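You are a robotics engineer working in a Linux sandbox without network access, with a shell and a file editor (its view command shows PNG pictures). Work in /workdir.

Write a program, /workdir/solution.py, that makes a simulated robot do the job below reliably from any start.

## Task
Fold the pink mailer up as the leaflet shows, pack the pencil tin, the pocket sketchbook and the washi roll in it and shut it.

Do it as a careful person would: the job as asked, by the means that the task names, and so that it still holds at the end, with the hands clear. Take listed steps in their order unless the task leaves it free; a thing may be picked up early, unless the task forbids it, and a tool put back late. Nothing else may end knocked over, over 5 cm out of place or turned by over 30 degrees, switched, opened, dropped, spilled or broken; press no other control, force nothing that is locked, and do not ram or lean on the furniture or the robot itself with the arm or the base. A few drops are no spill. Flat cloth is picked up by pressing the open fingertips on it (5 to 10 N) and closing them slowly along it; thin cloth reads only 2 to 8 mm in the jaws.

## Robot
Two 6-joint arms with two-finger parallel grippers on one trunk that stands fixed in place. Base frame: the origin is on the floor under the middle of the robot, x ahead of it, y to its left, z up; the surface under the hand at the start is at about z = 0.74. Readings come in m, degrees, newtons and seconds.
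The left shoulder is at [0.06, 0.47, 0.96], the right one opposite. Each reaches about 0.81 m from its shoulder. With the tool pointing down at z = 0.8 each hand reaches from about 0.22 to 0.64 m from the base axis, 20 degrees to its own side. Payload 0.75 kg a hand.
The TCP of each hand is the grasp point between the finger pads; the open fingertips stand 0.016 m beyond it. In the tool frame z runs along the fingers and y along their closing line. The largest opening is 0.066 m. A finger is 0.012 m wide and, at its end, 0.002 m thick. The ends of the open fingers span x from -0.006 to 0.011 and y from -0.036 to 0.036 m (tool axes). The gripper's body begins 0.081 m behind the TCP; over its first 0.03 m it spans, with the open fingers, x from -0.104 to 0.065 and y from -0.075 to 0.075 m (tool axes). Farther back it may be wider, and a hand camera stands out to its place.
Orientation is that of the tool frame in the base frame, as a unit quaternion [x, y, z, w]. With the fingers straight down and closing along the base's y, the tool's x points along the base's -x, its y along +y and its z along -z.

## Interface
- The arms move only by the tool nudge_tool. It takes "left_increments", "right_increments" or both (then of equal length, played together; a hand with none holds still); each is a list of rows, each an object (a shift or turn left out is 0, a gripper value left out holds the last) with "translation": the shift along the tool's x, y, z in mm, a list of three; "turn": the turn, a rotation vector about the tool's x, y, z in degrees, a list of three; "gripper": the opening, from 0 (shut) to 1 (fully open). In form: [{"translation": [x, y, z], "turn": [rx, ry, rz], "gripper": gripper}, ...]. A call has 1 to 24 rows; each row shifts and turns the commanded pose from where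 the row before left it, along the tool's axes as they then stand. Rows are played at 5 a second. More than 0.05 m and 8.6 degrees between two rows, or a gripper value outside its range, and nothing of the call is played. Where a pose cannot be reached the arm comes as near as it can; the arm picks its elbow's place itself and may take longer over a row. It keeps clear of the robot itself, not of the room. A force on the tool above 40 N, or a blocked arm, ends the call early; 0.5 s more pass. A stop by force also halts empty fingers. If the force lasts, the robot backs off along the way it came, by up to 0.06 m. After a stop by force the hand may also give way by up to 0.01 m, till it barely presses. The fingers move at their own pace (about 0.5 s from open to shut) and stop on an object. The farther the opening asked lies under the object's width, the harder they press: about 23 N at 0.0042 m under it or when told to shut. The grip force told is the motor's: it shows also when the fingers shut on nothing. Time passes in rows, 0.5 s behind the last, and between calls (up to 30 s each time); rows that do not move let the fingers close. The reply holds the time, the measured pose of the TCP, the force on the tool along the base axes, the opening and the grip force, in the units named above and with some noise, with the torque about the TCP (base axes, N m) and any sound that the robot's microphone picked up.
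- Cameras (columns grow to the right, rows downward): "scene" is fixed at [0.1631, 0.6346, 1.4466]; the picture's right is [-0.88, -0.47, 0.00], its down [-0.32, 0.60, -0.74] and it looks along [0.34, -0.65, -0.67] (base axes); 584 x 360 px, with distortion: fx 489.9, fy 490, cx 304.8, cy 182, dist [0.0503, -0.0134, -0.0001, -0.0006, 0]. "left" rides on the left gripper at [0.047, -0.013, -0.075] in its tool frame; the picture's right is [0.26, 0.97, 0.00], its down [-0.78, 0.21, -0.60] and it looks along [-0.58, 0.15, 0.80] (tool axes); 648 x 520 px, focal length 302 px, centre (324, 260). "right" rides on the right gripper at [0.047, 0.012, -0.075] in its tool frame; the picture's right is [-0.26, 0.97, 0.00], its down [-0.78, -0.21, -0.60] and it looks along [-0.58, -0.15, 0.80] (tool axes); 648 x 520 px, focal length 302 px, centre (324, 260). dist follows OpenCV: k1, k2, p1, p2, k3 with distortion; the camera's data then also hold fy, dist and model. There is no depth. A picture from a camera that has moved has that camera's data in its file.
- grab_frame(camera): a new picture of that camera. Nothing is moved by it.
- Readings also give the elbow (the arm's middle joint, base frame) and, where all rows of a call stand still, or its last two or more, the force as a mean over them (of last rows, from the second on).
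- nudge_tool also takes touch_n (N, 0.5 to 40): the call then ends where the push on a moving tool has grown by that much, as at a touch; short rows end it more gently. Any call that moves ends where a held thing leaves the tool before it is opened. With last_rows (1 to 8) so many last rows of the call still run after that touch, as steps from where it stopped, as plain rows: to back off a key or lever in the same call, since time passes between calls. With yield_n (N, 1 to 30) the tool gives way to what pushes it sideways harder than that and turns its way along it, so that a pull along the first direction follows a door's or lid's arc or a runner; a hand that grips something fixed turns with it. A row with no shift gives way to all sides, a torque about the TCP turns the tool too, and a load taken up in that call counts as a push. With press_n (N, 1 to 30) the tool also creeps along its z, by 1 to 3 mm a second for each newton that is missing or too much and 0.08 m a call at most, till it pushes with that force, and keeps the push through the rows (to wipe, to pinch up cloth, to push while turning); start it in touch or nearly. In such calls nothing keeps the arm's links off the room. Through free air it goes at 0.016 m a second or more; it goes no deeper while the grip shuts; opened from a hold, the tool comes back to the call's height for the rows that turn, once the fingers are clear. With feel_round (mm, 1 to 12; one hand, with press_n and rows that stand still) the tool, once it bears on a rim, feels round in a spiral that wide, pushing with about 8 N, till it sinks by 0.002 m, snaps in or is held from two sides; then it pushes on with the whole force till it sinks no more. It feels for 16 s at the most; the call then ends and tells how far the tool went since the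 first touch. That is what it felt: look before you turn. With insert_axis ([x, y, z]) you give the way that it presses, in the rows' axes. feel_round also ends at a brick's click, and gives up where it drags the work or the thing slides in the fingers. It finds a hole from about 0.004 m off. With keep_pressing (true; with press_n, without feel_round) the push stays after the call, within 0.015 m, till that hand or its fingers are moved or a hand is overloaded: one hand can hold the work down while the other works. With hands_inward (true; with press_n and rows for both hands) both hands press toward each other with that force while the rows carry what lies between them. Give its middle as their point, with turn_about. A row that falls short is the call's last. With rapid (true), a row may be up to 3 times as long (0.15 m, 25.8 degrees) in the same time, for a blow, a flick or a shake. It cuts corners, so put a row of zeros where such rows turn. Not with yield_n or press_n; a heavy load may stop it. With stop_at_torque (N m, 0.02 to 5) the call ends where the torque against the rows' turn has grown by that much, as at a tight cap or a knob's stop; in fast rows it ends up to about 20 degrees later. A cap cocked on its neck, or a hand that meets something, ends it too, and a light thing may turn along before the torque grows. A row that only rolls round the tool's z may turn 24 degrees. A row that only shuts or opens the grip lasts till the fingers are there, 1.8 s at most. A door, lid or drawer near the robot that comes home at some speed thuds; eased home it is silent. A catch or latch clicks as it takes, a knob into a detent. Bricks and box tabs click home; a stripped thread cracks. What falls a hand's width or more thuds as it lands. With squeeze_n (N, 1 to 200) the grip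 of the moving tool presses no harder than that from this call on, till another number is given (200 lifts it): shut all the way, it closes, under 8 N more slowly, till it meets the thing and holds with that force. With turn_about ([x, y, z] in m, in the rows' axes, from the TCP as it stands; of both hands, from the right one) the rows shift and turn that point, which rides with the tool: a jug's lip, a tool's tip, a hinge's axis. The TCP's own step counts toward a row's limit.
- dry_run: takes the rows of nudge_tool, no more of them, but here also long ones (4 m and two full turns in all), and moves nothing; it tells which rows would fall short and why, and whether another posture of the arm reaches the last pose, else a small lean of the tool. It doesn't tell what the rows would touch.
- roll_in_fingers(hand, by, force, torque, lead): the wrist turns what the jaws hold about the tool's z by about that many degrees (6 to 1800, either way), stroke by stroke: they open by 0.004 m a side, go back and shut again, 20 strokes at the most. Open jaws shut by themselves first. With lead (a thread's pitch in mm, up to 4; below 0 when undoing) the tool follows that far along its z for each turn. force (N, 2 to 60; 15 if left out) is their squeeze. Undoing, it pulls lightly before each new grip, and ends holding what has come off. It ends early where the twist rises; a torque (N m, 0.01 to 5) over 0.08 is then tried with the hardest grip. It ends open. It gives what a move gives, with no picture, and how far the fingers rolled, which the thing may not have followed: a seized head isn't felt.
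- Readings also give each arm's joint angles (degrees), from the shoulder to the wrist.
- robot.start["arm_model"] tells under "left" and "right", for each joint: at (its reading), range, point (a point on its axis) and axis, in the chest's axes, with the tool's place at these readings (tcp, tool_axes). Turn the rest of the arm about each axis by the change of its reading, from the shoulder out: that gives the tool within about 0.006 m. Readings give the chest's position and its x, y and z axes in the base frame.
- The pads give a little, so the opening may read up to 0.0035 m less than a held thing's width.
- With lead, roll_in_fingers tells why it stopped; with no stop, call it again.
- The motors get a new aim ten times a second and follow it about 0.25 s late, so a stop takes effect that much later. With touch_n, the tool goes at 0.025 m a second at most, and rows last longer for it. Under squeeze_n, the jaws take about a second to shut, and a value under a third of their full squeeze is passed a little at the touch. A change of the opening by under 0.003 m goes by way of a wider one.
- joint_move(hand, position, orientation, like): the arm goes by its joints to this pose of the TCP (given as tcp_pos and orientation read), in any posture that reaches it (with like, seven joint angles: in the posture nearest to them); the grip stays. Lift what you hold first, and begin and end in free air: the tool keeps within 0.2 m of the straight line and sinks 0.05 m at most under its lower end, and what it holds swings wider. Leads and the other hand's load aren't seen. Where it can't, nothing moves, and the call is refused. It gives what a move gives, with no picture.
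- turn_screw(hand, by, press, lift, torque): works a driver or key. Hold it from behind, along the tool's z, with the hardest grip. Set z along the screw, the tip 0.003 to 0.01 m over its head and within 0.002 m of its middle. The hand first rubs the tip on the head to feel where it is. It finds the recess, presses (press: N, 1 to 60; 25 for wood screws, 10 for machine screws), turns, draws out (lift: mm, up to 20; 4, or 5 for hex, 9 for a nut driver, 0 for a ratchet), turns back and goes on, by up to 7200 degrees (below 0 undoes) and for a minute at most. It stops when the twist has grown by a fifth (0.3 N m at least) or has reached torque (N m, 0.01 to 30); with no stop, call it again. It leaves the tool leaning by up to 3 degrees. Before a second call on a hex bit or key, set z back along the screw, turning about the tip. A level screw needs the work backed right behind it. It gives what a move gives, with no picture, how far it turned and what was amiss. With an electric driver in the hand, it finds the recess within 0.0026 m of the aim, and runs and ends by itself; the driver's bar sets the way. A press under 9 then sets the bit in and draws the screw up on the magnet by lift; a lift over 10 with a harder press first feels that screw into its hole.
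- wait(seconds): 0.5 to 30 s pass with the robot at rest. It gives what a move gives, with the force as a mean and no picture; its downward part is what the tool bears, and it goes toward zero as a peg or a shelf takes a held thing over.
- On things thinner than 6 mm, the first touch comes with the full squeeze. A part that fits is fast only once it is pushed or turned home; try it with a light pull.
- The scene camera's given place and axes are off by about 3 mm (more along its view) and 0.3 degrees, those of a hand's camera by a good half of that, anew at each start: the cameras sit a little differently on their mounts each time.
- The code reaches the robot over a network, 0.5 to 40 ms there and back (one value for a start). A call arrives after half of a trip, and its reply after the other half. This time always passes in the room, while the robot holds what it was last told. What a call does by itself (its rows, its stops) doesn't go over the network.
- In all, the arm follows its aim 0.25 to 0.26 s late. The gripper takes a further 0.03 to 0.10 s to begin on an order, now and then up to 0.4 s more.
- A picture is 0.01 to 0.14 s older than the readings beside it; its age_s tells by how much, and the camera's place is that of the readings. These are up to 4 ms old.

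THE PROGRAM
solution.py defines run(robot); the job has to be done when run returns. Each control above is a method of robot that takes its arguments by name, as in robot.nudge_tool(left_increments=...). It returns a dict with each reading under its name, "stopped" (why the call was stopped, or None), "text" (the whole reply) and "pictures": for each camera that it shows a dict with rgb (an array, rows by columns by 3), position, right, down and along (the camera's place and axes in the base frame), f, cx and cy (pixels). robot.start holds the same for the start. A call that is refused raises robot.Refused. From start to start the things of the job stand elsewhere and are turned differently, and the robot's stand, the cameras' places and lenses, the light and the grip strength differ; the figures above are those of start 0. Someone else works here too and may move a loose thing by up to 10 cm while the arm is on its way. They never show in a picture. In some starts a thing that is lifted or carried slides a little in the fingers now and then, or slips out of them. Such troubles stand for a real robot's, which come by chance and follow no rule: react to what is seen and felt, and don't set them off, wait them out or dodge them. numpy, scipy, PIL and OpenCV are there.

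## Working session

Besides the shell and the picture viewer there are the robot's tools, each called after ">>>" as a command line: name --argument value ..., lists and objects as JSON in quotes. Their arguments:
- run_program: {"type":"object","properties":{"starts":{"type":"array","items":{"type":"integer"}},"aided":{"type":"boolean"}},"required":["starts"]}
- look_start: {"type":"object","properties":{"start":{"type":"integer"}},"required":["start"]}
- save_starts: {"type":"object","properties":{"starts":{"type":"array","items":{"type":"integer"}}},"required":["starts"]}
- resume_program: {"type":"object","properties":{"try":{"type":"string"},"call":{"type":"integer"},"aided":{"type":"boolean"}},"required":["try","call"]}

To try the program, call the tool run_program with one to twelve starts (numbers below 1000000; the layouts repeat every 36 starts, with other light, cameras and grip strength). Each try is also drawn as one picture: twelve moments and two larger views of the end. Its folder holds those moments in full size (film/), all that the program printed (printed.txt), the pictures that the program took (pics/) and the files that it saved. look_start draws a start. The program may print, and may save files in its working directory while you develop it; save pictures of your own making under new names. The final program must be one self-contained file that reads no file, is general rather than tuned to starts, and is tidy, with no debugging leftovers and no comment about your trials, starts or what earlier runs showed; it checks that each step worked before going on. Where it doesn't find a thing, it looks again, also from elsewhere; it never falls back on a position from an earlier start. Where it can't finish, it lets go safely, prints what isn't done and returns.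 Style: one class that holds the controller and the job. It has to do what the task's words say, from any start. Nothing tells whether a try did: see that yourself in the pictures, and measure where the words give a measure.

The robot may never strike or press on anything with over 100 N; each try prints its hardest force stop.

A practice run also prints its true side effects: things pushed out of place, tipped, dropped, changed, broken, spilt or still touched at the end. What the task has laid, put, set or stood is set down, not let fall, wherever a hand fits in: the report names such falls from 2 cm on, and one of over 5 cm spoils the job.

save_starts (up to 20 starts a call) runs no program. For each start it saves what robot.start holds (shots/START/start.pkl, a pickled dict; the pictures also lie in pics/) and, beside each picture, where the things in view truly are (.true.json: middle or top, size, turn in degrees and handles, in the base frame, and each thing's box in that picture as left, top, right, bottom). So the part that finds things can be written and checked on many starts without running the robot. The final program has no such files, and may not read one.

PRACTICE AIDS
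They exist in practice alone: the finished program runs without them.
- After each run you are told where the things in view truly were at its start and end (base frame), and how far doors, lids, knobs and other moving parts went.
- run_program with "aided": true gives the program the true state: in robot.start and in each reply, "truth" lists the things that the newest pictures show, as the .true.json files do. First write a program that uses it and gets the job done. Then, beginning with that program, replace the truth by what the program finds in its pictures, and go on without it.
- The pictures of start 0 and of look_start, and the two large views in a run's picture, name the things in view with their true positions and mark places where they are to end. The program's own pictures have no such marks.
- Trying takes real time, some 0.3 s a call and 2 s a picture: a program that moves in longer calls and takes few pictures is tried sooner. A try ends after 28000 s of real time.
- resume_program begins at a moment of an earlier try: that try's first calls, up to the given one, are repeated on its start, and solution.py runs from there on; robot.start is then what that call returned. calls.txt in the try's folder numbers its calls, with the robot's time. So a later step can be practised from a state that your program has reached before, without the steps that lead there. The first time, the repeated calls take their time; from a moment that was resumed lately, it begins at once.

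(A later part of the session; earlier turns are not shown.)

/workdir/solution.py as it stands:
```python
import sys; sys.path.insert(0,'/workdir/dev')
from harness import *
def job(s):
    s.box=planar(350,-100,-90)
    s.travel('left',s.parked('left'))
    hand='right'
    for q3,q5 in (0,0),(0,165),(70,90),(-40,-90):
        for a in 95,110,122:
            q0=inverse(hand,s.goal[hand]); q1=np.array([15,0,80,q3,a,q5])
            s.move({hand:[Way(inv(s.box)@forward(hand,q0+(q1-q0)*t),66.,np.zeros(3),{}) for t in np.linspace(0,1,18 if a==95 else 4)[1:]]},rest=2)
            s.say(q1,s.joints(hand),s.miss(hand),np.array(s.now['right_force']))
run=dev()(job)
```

View /workdir/view/a.png

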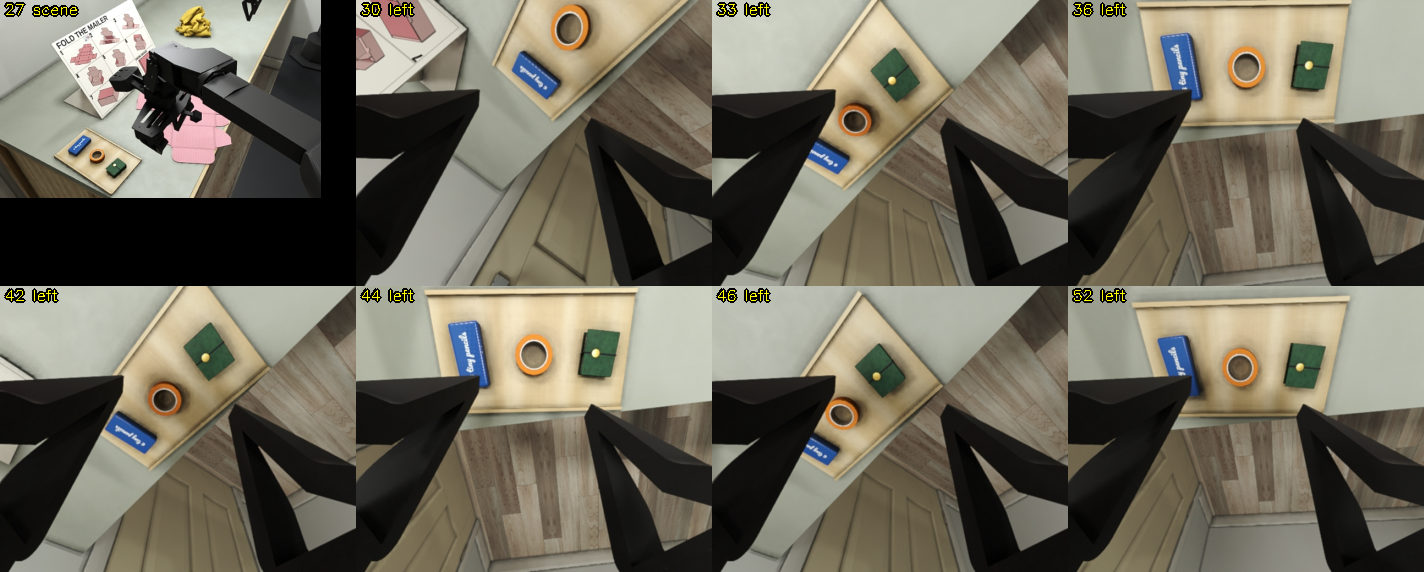

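```bash
cd /workdir; printf "import sys; sys.path.insert(0,'/workdir/dev')\nfrom harness import *\nrun=dev()(lambda s: s.go(3))\n" > solution.py; wc -l src/*.py dev/*.py; cat src/a_geom.py; cat src/b_motion.py
```

```text
   343 src/a_geom.py
   288 src/a_vision.py
   331 src/b_motion.py
   167 src/b_sight.py
   481 src/c_job.py
   135 src/d_steps.py
    25 dev/box.py
    41 dev/coll.py
    23 dev/diag.py
     3 dev/ed.py
    50 dev/fake.py
    50 dev/feas.py
    94 dev/harness.py
    32 dev/kin.py
   295 dev/lib.py
    72 dev/model.py
    17 dev/montage.py
    11 dev/sheet.py
     8 dev/show.py
    13 dev/t1.py
    12 dev/t10.py
     8 dev/t11.py
    13 dev/t12.py
    44 dev/t2.py
    14 dev/t20.py
     4 dev/t21.py
    16 dev/t22.py
    12 dev/t23.py
    10 dev/t24.py
    22 dev/t25.py
    10 dev/t26.py
    10 dev/t27.py
    22 dev/t28.py
    14 dev/t29.py
    12 dev/t2b.py
    39 dev/t3.py
    17 dev/t30.py
    27 dev/t31.py
    22 dev/t32.py
    12 dev/t33.py
     6 dev/t34.py
    10 dev/t35.py
    14 dev/t36.py
    20 dev/t37.py
    44 dev/t38.py
    24 dev/t4.py
    27 dev/t5.py
     8 dev/t6.py
    14 dev/t7.py
     9 dev/t8.py
    22 dev/t9.py
    12 dev/tab.py
     6 dev/tr.py
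    28 dev/util.py
    13 dev/vis.py
  3076 total
"""Folds the roll-end mailer, packs it and shuts it. Lengths are in mm, angles in degrees, forces in N.

Box frame: origin under the middle of the base, x to the right side wall, y to the lid, z up.
"""
import functools
import itertools
import re
from collections import namedtuple

import cv2
import numpy as np
from scipy.optimize import least_squares
from scipy.spatial import ConvexHull
from scipy.spatial.transform import Rotation

inv, norm = np.linalg.inv, np.linalg.norm
X, Y, Z = np.eye(3)
Halt = RuntimeError

# ---------------------------------------------------------------- the robot

HANDS = ('left', 'right')
OTHER = {'left': 'right', 'right': 'left'}
SIDE = {'left': -1, 'right': 1}
SHOULDER = {'left': np.array([60., 470, 960]), 'right': np.array([60., -470, 960])}
SENSE = {'left': np.array([-1., 1, 1, -1, 1, -1]), 'right': np.ones(6)}
UPPER_ARM, BEND, FOREARM, HAND = np.hypot(300, 60), np.arctan2(60, 300), 300., 199.7
LIMITS = np.array([[-170, -100, 36, -168, 14, -166], [170, 68, 172, 168, 121, 166]], float)
DEAD_BAND = np.array([.1, .81, .39, .14, .15, .17])
STIFFNESS = np.array([1150, 4600, 4000, 900, 1100, 200.])  # N mm a degree
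TIP, OPEN = np.array([4., 0, 16]), 66.
TABLE, PLATFORM = 740., (170., 833.)


def unit(v):
    return np.asarray(v, float) / norm(v)


def spin(axis, angle):
    return cv2.Rodrigues(np.asarray(axis, float) * np.radians(angle))[0]


def rotvec(R):
    return Rotation.from_matrix(R).as_rotvec(degrees=True)


def frame(R=np.eye(3), p=0):
    T = np.eye(4)
    T[:3, :3], T[:3, 3] = R, p
    return T


def planar(x, y, yaw, z=TABLE):
    return frame(spin(Z, yaw), [x, y, z])


def heading(v):
    return np.degrees(np.arctan2(v[1], v[0]))


def wrap(angle, period=360):
    return (angle + period / 2) % period - period / 2


def apply(T, points):
    """Points moved by a pose, or by each of a stack of poses."""
    return np.asarray(points, float) @ T[..., :3, :3].swapaxes(-1, -2) + (T[:3, 3] if T.ndim == 2 else T[:, None, :3, 3])


def between(A, B, t):
    return frame(A[:3, :3] @ spin(rotvec(A[:3, :3].T @ B[:3, :3]), t), A[:3, 3] + (B[:3, 3] - A[:3, 3]) * t)


def apart(A, B):
    """Distance and angle between two poses."""
    return norm(A[:3, 3] - B[:3, 3]), np.degrees(np.arccos(np.clip((np.sum(A[:3, :3] * B[:3, :3]) - 1) / 2, -1, 1)))


def pointing(azimuth, tilt):
    """The direction that is tilt off straight down, toward azimuth."""
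    a, t = np.radians([azimuth, tilt])
    return np.array([np.sin(t) * np.cos(a), np.sin(t) * np.sin(a), -np.cos(t)])


def aim(along, closing):
    z = unit(along)
    y = unit(closing - z * np.dot(closing, z))
    return np.stack([np.cross(y, z), y, z], 1)


def basic(k, angle):
    R = np.eye(3)
    i, j = (k + 1) % 3, (k + 2) % 3
    R[i, i] = R[j, j] = np.cos(angle)
    R[j, i] = np.sin(angle)
    R[i, j] = -R[j, i]
    return R


def chain(hand, q):
    """Joint axes, a point on each, and the tool's pose."""
    a = np.radians(q) * SENSE[hand]
    turret = basic(2, a[0])
    elbow = SHOULDER[hand] + turret @ basic(1, a[1]) @ [60, 0, 300]
    fore = turret @ basic(1, a[1] + a[2] - np.pi / 2)
    wrist = elbow + fore[:, 0] * FOREARM
    rolled = fore @ basic(0, a[3])
    last = rolled @ basic(1, a[4]) @ basic(0, a[5])
    axes = np.array([Z, turret[:, 1], turret[:, 1], fore[:, 0], rolled[:, 1], last[:, 0]]) * SENSE[hand][:, None]
    points = np.array([SHOULDER[hand], SHOULDER[hand], elbow, wrist, wrist, wrist])
    return axes, points, frame(last @ basic(1, np.pi / 2), wrist + last[:, 0] * HAND)


def forward(hand, q):
    return chain(hand, q)[2]


def inverse(hand, T):
    """Joint angles for a tool pose or a stack of them; out of reach the elbow comes out straight, beyond LIMITS."""
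    x, y, z, p = T[..., :3, :].T
    w = (p.T - z.T * HAND - SHOULDER[hand]).T
    bend = np.arccos(np.clip(((w * w).sum(0) - UPPER_ARM ** 2 - FOREARM ** 2) / (2 * UPPER_ARM * FOREARM), -1, 1))
    a0, a2 = np.arctan2(w[1], w[0]), bend + BEND
    a1 = (np.arctan2(np.hypot(w[0], w[1]), w[2]) - BEND
          - np.arctan2(FOREARM * np.sin(bend), UPPER_ARM + FOREARM * np.cos(bend)))

    def along_forearm(v, pitch=a1 + a2):
        return (v[0] * np.cos(a0) + v[1] * np.sin(a0)) * np.sin(pitch) + v[2] * np.cos(pitch)

    wrist = (np.arctan2(z[1] * np.cos(a0) - z[0] * np.sin(a0), along_forearm(z, a1 + a2 + np.pi / 2)),
             np.arccos(np.clip(along_forearm(z), -1, 1)), np.arctan2(along_forearm(y), -along_forearm(x)))
    return np.degrees([a0, a1, a2, *wrist]).T * SENSE[hand]


def tip_jacobian(hand, q):
    axes, points, T = chain(hand, q)
    return np.cross(axes, apply(T, TIP) - points).T


def sag(hand, q):
    """How far the joints give way under the part of the arm's weight that the motors leave to them."""
    axes, points, T = chain(hand, q)
    moments = 8.8 * (points[2] - points) * (np.arange(6) < 2)[:, None] + 4.6 * (points[3] - points) + 1.4 * (T[:3, 3] - points)
    return -np.cross(axes, moments)[:, 2] / STIFFNESS


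def corners(xs, ys, zs):
    return np.array(list(itertools.product(xs, ys, zs)), float)


@functools.lru_cache(None)
def gripper(gap):
    """The hand as convex parts, the two fingers first: for each its planes and points along its edges."""
    g = gap / 2
    shapes = [np.r_[corners((-1.5, 9.5), (s * g, s * (g + 2.5)), (16,)),
                    corners((-27, 29), (s * (g + 4), s * (g + 25)), (-45, -72))] for s in (1, -1)]
    shapes += [corners((-26, 28), (-75, 75), (-99, -73)), corners((-34, 34), (-32, 32), (-230, -80)),
               corners((-110, -35), (-24, 24), (-137, -95)), corners((30, 63), (-26, 26), (-97, -68))]
    parts = []
    for shape in shapes:
        planes = np.unique(ConvexHull(shape).equations.round(5), axis=0)
        lies = np.abs(shape @ planes[:, :3].T + planes[:, 3]) < .01
        edges = [np.linspace(shape[i], shape[j], int(norm(shape[i] - shape[j]) / 16) + 2)
                 for i, j in itertools.combinations(range(len(shape)), 2) if (lies[i] & lies[j]).sum() >= 2]
        parts.append((planes, np.unique(np.concatenate(edges).round(2), axis=0)))
    return parts


FINGERS, BODY = slice(2), slice(2, None)


def hand_points(T, gap, parts=slice(None)):
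    return apply(T, np.concatenate([points for _, points in gripper(round(gap))[parts]]))


def hand_distance(T, gap, cloud, parts=slice(None)):
    """For a pose or each of a stack, how far the points of a cloud stay from the hand; below 0 inside it."""
    if T.ndim == 2:
        return hand_distance(T[None], gap, cloud, parts)[0]
    if not len(T):
        return np.zeros(0)
    if len(T) > 64:
        return np.concatenate([hand_distance(T[i:i + 64], gap, cloud, parts) for i in range(0, len(T), 64)])
    back, least = inv(T), np.full(len(T), 40.)
    for planes, points in gripper(round(gap))[parts]:
        span = apply(T, points[::3]).reshape(-1, 3)
        near = cloud[((cloud > span.min(0) - 55) & (cloud < span.max(0) + 55)).all(1)]
        heights = (planes @ back).astype(np.float32) @ np.c_[near, np.ones(len(near))].T.astype(np.float32)
        least = np.minimum(least, heights.max(1).min(1, initial=40))
    return least


def thinned(cloud, cell):
    return cloud[np.unique((cloud / cell).round() @ [1e6, 1e3, 1], return_index=True)[1]]


# ---------------------------------------------------------------- the mailer

Panel = namedtuple('Panel', 'parent hinge out outline')
CARD = 3.
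KEEPS = .57  # the share of a fold that the card keeps


def blank():
    """The panels of the flat blank: parent, a point of the crease, the way out from it, and the outline."""
    def both(half):
        return half + [(-x, y) for x, y in half[::-1]]

    def placed(outline, sx, sy=1):
        return [(x * sx, y * sy) for x, y in outline]

    ear = [(80, 54.5), (123, 54.5), (127.1, 58), (127.1, 96.3), (102.7, 110.7), (80, 112.4)]
    wing = [(72, 116), (84, 119.3), (97.3, 126.6), (112.4, 140.7), (125.8, 159), (125.8, 188.3), (72, 207.7)]
    panels = {'base': (None, (0, 0), Y, both([(83.2, -51.5), (83.2, 51.5)])),
              'front wall': ('base', (0, -51.5), -Y, both([(80, -51.5), (80, -114.3)])),
              'back wall': ('base', (0, 51.5), Y, both([(80, 51.5), (80, 114.6)])),
              'lid': ('back wall', (0, 114.6), Y, both([(72, 114.6), (72, 214.4)])),
              'tuck flap': ('lid', (0, 214.4), Y, both([(67.3, 214.4), (67.3, 252), (64.4, 261), (57.7, 267.3), (49, 270.5)]))}
    for side, s in SIDE.items():
        for name, parent, x, outline in (
                ('front ear', 'front wall', 80, placed(ear, s, -1)),
                ('back ear', 'back wall', 80, placed(ear, s)),
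                ('lid wing', 'lid', 72, placed(wing, s)),
                ('outer wall', 'base', 83.2, placed([(83.2, -53), (146.4, -53), (146.4, 53), (83.2, 53)], s)),
                ('wall top', f'{side} outer wall', 146.4, placed([(146.4, -48.5), (153.1, -48.7), (153.1, 48.7), (146.4, 48.5)], s)),
                ('inner wall', f'{side} wall top', 153.1, placed([(153.1, -48.7), (214, -45.9), (214, 45.9), (153.1, 48.7)], s))):
            panels[f'{side} {name}'] = (parent, (x * s, 0), X * s, outline)
    return {name: Panel(parent, np.array([*hinge, CARD / 2]), out, np.array(outline, float))
            for name, (parent, hinge, out, outline) in panels.items()}


PANELS = blank()
CREASES = list(PANELS)[1:]
SIDE_WALL = ('outer wall', 'wall top', 'inner wall', 'front ear', 'back ear')
EDGES = {'front wall': [(30, -114.3), (-30, -114.3)], 'right lid wing': [(125.8, 174)],
         **{f'{side} inner wall': [(214 * s, 0), (214 * s, 22), (214 * s, -22)] for side, s in SIDE.items()}}  # where flaps are taken
LID = ('lid', 'tuck flap', 'left lid wing', 'right lid wing')


def by_fold(function):
    """Remembers what a function gave for the latest crease angles."""
    cached = functools.lru_cache(400)(lambda angles, *more: function(dict(zip(CREASES, angles)), *more))
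    return lambda fold, *more: cached(tuple(fold[name] for name in CREASES), *more)


@by_fold
def panel_poses(fold):
    """For each panel the map from the flat blank into the box frame."""
    poses = {'base': np.eye(4)}
    for name in CREASES:
        panel = PANELS[name]
        R = spin((panel.out[1], -panel.out[0], 0), fold[name])
        poses[name] = poses[panel.parent] @ frame(R, panel.hinge - R @ panel.hinge)
    return poses


@functools.lru_cache(None)
def panel_points(name):
    outline = PANELS[name].outline
    rim = [np.linspace(a, b, int(norm(a - b) / 5) + 2)[:-1] for a, b in zip(outline, np.roll(outline, -1, 0))]
    grid = corners(*[np.arange(lo, hi, 11) for lo, hi in zip(outline.min(0), outline.max(0))], [1])
    points = np.concatenate(rim + [grid[(grid @ ConvexHull(outline).equations.T).max(1) < -3, :2]])
    return np.c_[points, np.full(len(points), CARD / 2)]


@by_fold
def card_points(fold, without=()):
    """Points of the panels that stand clear of the table."""
    poses = panel_poses(fold)
    points = np.concatenate([apply(poses[name], panel_points(name)) for name in CREASES if name not in without])
    return points[points[:, 2] > 5]


def widened(cloud, by):
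    """A cloud with a margin, which may differ from point to point."""
    return np.concatenate([cloud + step * by for step in np.r_[np.eye(3), -np.eye(3)]])


@by_fold
def card_shell(fold):
    """The panels with a margin that grows with the height, as the doubt about their place does."""
    points = card_points(fold)
    return thinned(np.r_[points, widened(points, np.clip(points[:, 2:] / 5 - 10, 0, 14))], 7)


Way = namedtuple('Way', 'pose gap force fold')


def way(tip, R, gap=0., finger=0, force=(0, 0, 0), fold=None):
    """A waypoint in the box frame, by the tip of one finger (1, -1) or the point between the tips (0)."""
    return Way(frame(R, tip - R @ (TIP + Y * finger * gap / 2)), gap, np.array(force, float), fold or {})


def shifted(w, by):
    return w._replace(pose=frame(p=by) @ w.pose, force=np.zeros(3))


def drawn_back(w, far):
    return shifted(w, unit(Z - w.pose[:3, 2]) * far)


TURNS = np.array([frame(aim(pointing(azimuth, tilt), spin(Z, azimuth + roll) @ X))
                  for tilt, azimuth, roll in itertools.product(range(10, 65, 9), range(0, 360, 12), range(0, 360, 30))])

SKIN = np.concatenate([np.linspace((x0, y * 2.5, 16), (x1, y * 29, -45), 30) for x0, x1 in ((-1.5, -27), (9.5, 29)) for y in (1, -1)])


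def against(name, T, point, spread):
    """The poses in which shut fingers touch the outer face of a panel that lies at T, or its edge, near a point of it."""
    local = frame(T[:3, :3].T) @ TURNS
    local = local[local[:, 2, 2] > -.4]
    local[:, :3, 3] = [*point, 0] - local[:, :3, :3] @ TIP
    skin, sides = apply(local, SKIN), ConvexHull(PANELS[name].outline).equations
    height = np.where((skin[..., :2] @ sides[:, :2].T + sides[:, 2]).max(2) < 0, skin[..., 2], -np.inf)
    local[:, 2, 3] -= height.max(1)
    return T @ local[norm(skin[np.arange(len(skin)), height.argmax(1), :2] - point, axis=1) < spread]


def sole(R, gap=0.):
    """How far the lowest corner of a fingertip (of both, if shut) lies under the tip's middle."""
    return 5 * abs(R[2, 0]) + (0 if gap else 2.5 * abs(R[2, 1]))


@functools.lru_cache(None)
def patch(name, x, y):
    """Dense points of a panel's outer face round one of its points."""
    outline = PANELS[name].outline
    rim = [np.linspace(a, b, int(norm(a - b) / 1.5) + 2) for a, b in zip(outline, np.roll(outline, -1, 0))]
    grid = corners(*[np.arange(-21, 22, 1.5) + c for c in (x, y)], [1])
    points = np.concatenate(rim + [grid[(grid @ ConvexHull(outline).equations.T).max(1) < 0, :2]])
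    return np.c_[points, np.zeros(len(points))]


def touching(w, cloud, away, finger=0):
    """The waypoint moved along away till its finger (0: both) just touches the cloud."""
    local, along = (cloud - w.pose[:3, 3]) @ w.pose[:3, :3], away @ w.pose[:3, :3]
    shifts = []
    for planes, _ in gripper(round(w.gap))[{1: slice(1), -1: slice(1, 2), 0: FINGERS}[finger]]:
< truncated lines 396-470 >
...ommand(hand, between(A, B, t), start + (end - start) * t)
                cuts = int(max(np.array(apart(last, asked)) / [49, 8.5])) + 1
                step = inv(last) @ between(last, asked, 1 / cuts)
                for _ in range(cuts):
                    shift = self.commanded[hand][:3, :3].T @ (asked[:3, 3] - last[:3, 3]) / cuts
                    self.commanded[hand] = self.commanded[hand] @ frame(step[:3, :3], shift)
                    wanted = gap + (w.gap - gap) * t
                    if abs(wanted - self.gap[hand]) > 3.1 or t == 1 and w.gap in (0, OPEN):
                        self.gap[hand] = wanted
                    rows.append(({'translation': shift.tolist(), 'turn': rotvec(step[:3, :3]).tolist(),
                                  'gripper': float(np.clip(self.gap[hand] / OPEN, 0, 1))}, number))
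        return rows

    def move(self, paths, speed=120., rest=0, **options):
        """Plays waypoints, for one hand or both."""
        rows = {hand: self.rows(hand, ways, speed) for hand, ways in paths.items()}
        count = max(map(len, rows.values())) + rest
        for first in range(0, count, 24):
            part = {f'{hand}_increments': [own[i][0] if i < len(own) else {} for i in range(first, min(count, first + 24))]
                    for hand, own in rows.items()}
            self.now = self.robot.nudge_tool(**part, **options)
            self.clicks += 'heard: click' in self.now['text']
            if self.now['stopped']:
                left = {hand: [self.here(hand)] for hand in HANDS}
                self.take_readings()
                row = re.search(r'row (\d+).*left the tool', self.now['stopped'])
                if self.carrying or not row:
                    raise Halt(self.now['stopped'])
                for hand, own in rows.items():
                    left[hand] = paths[hand][own[min(first + int(row[1]), len(own)) - 1][1]:]
                return self.move(left, speed, rest, **options)

    def wait(self, seconds):
        self.now = self.robot.wait(seconds=seconds)

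    def remedy(self, hand, miss):
        """The small turns of the first three joints that take the fingertips back by miss."""
        J = np.radians(tip_jacobian(hand, inverse(hand, self.goal[hand]))) * (np.arange(6) < 3)
        return np.linalg.solve(J.T @ J + np.eye(6), J.T @ self.box[:3, :3] @ -miss)

    def settle(self, hand, within=1.2, tries=3, weights=(1, 1, 1)):
        """Takes out the error that the joints' friction leaves."""
        for _ in range(tries):
            miss = self.miss(hand) * weights
            if norm(miss) < within:
                return
            turns = self.remedy(hand, miss)
            turns *= np.abs(turns) > .06
            self.trim[hand] = np.clip(self.trim[hand] + .7 * turns, -.7, .7)
            self.going[hand] = np.where(turns, np.sign(turns), self.going[hand])
            self.move({hand: [self.here(hand)]})

    # ------------------------------------------------------------ planning

    def reach(self, hand, poses, gap):
        """How far each of a stack of poses keeps from the joints' limits, the robot's platform, the leaflet and the table."""
        q = inverse(hand, self.box @ poses)
        room = np.minimum(q - LIMITS[0], LIMITS[1] - q).min(1)
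        able = room > -25
        points = apply(self.box @ poses[able], thinned(hand_points(np.eye(4), gap), 12))
        room[able] = np.min([room[able], (points[..., ::2] - PLATFORM).max(2).min(1) - 14, self.from_leaflet(points).min(1),
                             hand_points(poses[able], gap, BODY)[..., 2].min(1) - 8], 0)
        return room

    def from_leaflet(self, points):
        height = points[..., 2] - TABLE
        return np.maximum(self.rear + .3 * height - points @ self.ahead, height - 275)

    def things(self):
        """Points of the tray and of what lies outside the box, in the box frame."""
        places = [self.tray] + [place for name, place in self.places.items() if name not in (*self.packed, self.carrying)]
        return apply(inv(self.box), np.concatenate([np.zeros((0, 3))] + [outline_points(place) for place in places if place]))

    def arm_points(self, hand, w):
        """Points of the hand and of its forearm, with a margin."""
        elbow, wrist = apply(inv(self.box), chain(hand, inverse(hand, self.box @ w.pose))[1][2:4])
        return np.r_[hand_points(w.pose, w.gap), widened(np.linspace(wrist, elbow, 12), 38)]

    def obstacles(self):
        return np.r_[card_shell(self.fold), self.things()]

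    def clearance(self, hand, ways, touched=(), floor=-np.inf):
        """The least room along a stroke; the fingers may meet the panels that they work on."""
        ways = [w for w, last in zip(ways, [None] + ways) if not last or apart(w.pose, last.pose)[0] > 2]
        poses, gap = np.array([w.pose for w in ways]), max(w.gap for w in ways)
        room = self.reach(hand, poses, gap).min()
        if room <= floor or np.abs(np.diff(inverse(hand, self.box @ poses), axis=0)).max(initial=0) > 100:
            return -np.inf
        room = min(room, hand_distance(poses, gap, self.things()).min())
        if self.holding == OTHER[hand] and room > floor:
            room = min(room, hand_distance(poses, gap, self.arm_points(self.holding, self.here(self.holding))).min() - 4)
        for w in ways[::-1]:
            if room > floor:
                fold = {**self.fold, **w.fold}
                room = min(room, hand_distance(w.pose, w.gap, card_points(fold), BODY) - 5,
                           hand_distance(w.pose, w.gap, card_points(fold, tuple(touched)), FINGERS) + 2)
        return room

    def ranked(self, hand, strokes, touched=(), enough=10.):
        """Strokes with their room, the roomiest first; among those with enough, the earlier one."""
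        rated, floor = [], -8.
        for stroke in strokes:
            room = min(enough, self.clearance(hand, stroke, touched, floor))
            if room > floor:
                rated.append((room, stroke))
                floor = max(floor, room - 6)
        return sorted(rated, key=lambda pair: -pair[0])

    def roomiest(self, hand, strokes, touched):
        rated = self.ranked(hand, strokes, touched)
        if not rated:
            raise Halt(f'the {touched[0]} is out of reach')
        self.say('room', hand, touched[0], rated[0][0])
        return rated[0][1]

    def holds(self, hand, spots, by=0):
        """Poses for pressing on the card with shut fingers, the liked ones first, and the room that each has by itself."""
        turns = [aim(pointing(90 + 90 * SIDE[hand] + turn, tilt), spin(Z, roll) @ X) for tilt, turn, roll in itertools.product(
            (24, 32, 16, 40, 8, 48), (0, 15, -15, 30, -30, 50, -50, 75, -75), range(0, 360, 30))]
        poses = np.array([way(np.array([*spot, CARD][:3]) + Z * sole(R), R).pose for spot in spots for R in turns])
        room = np.full(len(poses), 10.)
        for moved in poses, poses @ frame(p=-70 * Z), frame(p=by) @ poses:
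            room[room > -8] = np.minimum(room[room > -8], self.reach(hand, moved[room > -8], 0))
        return poses[room > -8], room[room > -8]

    def best_hold(self, poses, room, cloud, enough=10.):
        """The first of these poses with enough room from the cloud, else the roomiest."""
        room, level = np.minimum(room, enough), apply(poses, TIP[None])[:, 0, 2].min(initial=99) + 8
        cloud, shell = [points[points[:, 2] > level] for points in (cloud, card_shell(self.fold))]
        for cell in 40, 16:
            room[room > -8] = np.minimum(room[room > -8], hand_distance(poses[room > -8], 0, thinned(cloud, cell)))
        best, fine = (-8., None), thinned(cloud, 5)
        for i in np.argsort(-room, kind='stable'):
            if room[i] <= best[0]:
                break
            w = Way(poses[i], 0., np.zeros(3), {})
            approach = np.array([drawn_back(w, far).pose for far in (15, 30, 45, 60, 75)])
            free = min(room[i], hand_distance(w.pose, 0, fine), hand_distance(approach, 0, shell).min())
            best = max(best, (free, w), key=lambda pair: pair[0])
        return best

    def route(self, hand, name, contacts, others):
        """The roomiest smooth run of poses in which shut fingertips stand on a panel, one for each (point, spread, fold)."""
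        runs, costs, last = np.zeros((1, 0, 4, 4)), np.zeros(1), None
        for i, (point, spread, fold) in enumerate(contacts):
            fold = {**self.fold, **fold}
            T = panel_poses(fold)[name]
            poses = against(name, T, point, spread)
            room = np.minimum(self.reach(hand, poses, 0), 3 * (apply(poses, SKIN[::30])[..., 2].min(1) - 2))
            if i < len(contacts) * .6:
                room = np.minimum(room, self.reach(hand, frame(p=-8 * (i == 0) * T[:3, 2]) @ poses @ frame(p=-35 * Z), 0) + 2)
            for cloud, parts, margin in ((others, BODY, 0), (card_points(fold), BODY, 5), (card_points(fold, (name,)), FINGERS, -2)):
                poses, room = poses[room > -6], room[room > -6]
                room = np.minimum(room, hand_distance(poses, 0, cloud, parts) - margin)
            if not len(poses):
                raise Halt(f'the {name} is out of reach')
            q = inverse(hand, self.box @ poses)
            steps = costs + (((q[:, None] - (q[:, None] if last is None else last)) / [10, 10, 10, 25, 15, 25]) ** 2).sum(2)
            runs = np.concatenate([runs[steps.argmin(1)], poses[:, None]], 1)
            costs, last = steps.min(1) + 8 * np.exp(-room / 4) - 2 * poses[:, :3, 2] @ T[:3, 2], q
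        return runs[costs.argmin()]

    def plan(self, hand, strokes, spots, touched=()):
        """The best pair of a stroke for one hand and a hold for the other; without spots, that one stays as it is."""
        if not spots:
            return self.roomiest(hand, strokes, touched), None
        self.let_go()
        best, holds = (-8., None, None), self.holds(OTHER[hand], spots)
        for room, stroke in self.ranked(hand, strokes, touched, 5.)[:12]:
            if room <= best[0] + 1:
                break
            swept = thinned(np.concatenate([self.arm_points(hand, w) for w in stroke]), 12)
            cloud = np.concatenate([widened(swept, 8), self.obstacles()] + [card_points({**self.fold, **w.fold}) for w in stroke])
            free, hold = self.best_hold(*holds, cloud, room)
            if free > best[0]:
                best = free, stroke, hold
        if best[1] is None:
            raise Halt('no room for the hands')
        self.say('plan', hand, round(best[0], 1), 'hold', apply(best[2].pose, TIP), best[2].pose[:3, 2] * 100)
        return best[1:]

    def parked(self, hand):
        return Way(inv(self.box) @ frame(aim(-Z, Y), [330, -330 * SIDE[hand], 1020]), self.gap[hand], np.zeros(3), {})

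    def travel(self, hand, to):
        """Goes by the joints to a waypoint in free air, round the card and the other hand."""
        def leg(a, b):
            qa, qb = inverse(hand, self.box @ a.pose), inverse(hand, self.box @ b.pose)
            n = int(max(np.abs(qb - qa).max() / 9.5, *(np.array(apart(a.pose, b.pose)) / [32, 6.6]))) + 1
            return [Way(inv(self.box) @ forward(hand, qa + (qb - qa) * t), a.gap + (b.gap - a.gap) * t, np.zeros(3), {})
                    for t in np.arange(1, n + 1) / n]

        def room(path):
            poses, gap = np.array([w.pose for w in path]), max(w.gap for w in path)
            return min(self.reach(hand, poses, gap).min() + 12, hand_distance(poses, gap, cloud).min(), hand_points(poses, gap)[..., 2].min() - 10)

        start = self.here(hand)
        cloud = np.r_[self.obstacles(), self.arm_points(OTHER[hand], self.here(OTHER[hand]))]
        if self.carrying:
            cloud = thinned(widened(cloud, 22), 9)
        outward = unit(self.box[:3, :3].T @ (SHOULDER[hand] - self.box[:3, 3]) * [1, 1, 0])
        lifts = [[]] + [[Z * up + outward * out] for up, out in ((60, 10), (120, 40), (60, 90), (170, 90))]
        needed = min(14, room([start, to]) - 1)
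        best = -np.inf, None
        for via, a, b in sorted(itertools.product(([], [self.parked(hand)]), lifts, lifts),
                                key=lambda r: 250 * len(r[0]) + sum(map(norm, r[1] + r[2]))):
            stops = [start] + [shifted(start, s) for s in a] + via + [shifted(to, s) for s in b] + [to]
            path = sum(map(leg, stops[:-1], stops[1:]), [])
            best = max(best, (room(path), path), key=lambda pair: pair[0])
            if best[0] >= needed:
                break
        self.say('travel', hand, round(best[0]), round(needed), len(best[1]))
        self.trim[hand] = np.zeros(6)
        self.move({hand: best[1]}, 200, rest=1)
        self.bias[hand] += self.learning[hand] * self.remedy(hand, np.clip(self.miss(hand), -7, 7))
        self.learning[hand] = max(.15, self.learning[hand] * .7)

    def make_way(self, hand, ways):
        """Parks the other hand if it is free and in the way of these waypoints."""
        other = OTHER[hand]
        swept = np.concatenate([self.arm_points(hand, w) for w in ways])
        if other != self.holding and hand_distance(self.here(other).pose, self.gap[other], swept) < 39:
            self.travel(other, self.parked(other))

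    def back_off(self):
        """Lets go of the card and takes both hands away from it."""
        self.carrying = None
        self.let_go()
        for hand in HANDS:
            w = self.here(hand)
            if hand_distance(w.pose, w.gap, self.obstacles()) < 12 or apply(w.pose, TIP)[2] < 40:
                w = shifted(w, 0)._replace(gap=min(OPEN, self.opening(hand) + 14))
                self.move({hand: [w]}, rest=2, squeeze_n=200)
                self.move({hand: [drawn_back(w, 70)]}, 50)

    # ------------------------------------------------------------ holding the card down

    def bear_down(self, hand, w, force, limit=33.):
        """Presses with that force, or less where the joints' friction would take the reading over the limit; gives the force."""
        self.move({hand: [shifted(w, 0), w._replace(force=-8 * Z)]}, 30, rest=1)
        force = min(force, 8 + limit - norm(self.now[f'{hand}_force']))
        self.move({hand: [w._replace(force=-force * Z)]})
        return force

    def hold(self, hand, w, force=14.):
        self.travel(hand, drawn_back(w, 75))
        self.move({hand: [drawn_back(w, 10)]})
        self.settle(hand, 2.5, 2, (1, 1, 0))
        self.bear_down(hand, w, force)
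        self.holding = hand

    def let_go(self):
        hand, ways = self.holding, self.way_out
        self.holding = self.way_out = None
        if ways:
            self.move({hand: ways[:1]}, 50, rest=2)
            self.move({hand: ways[1:]}, 70)
        elif hand:
            self.goal[hand] = self.pose(hand)
            w = self.here(hand)
            self.move({hand: [shifted(w, Z * 2), shifted(w, Z * 10)]}, 30)
            self.move({hand: [drawn_back(w, 75)]})
```

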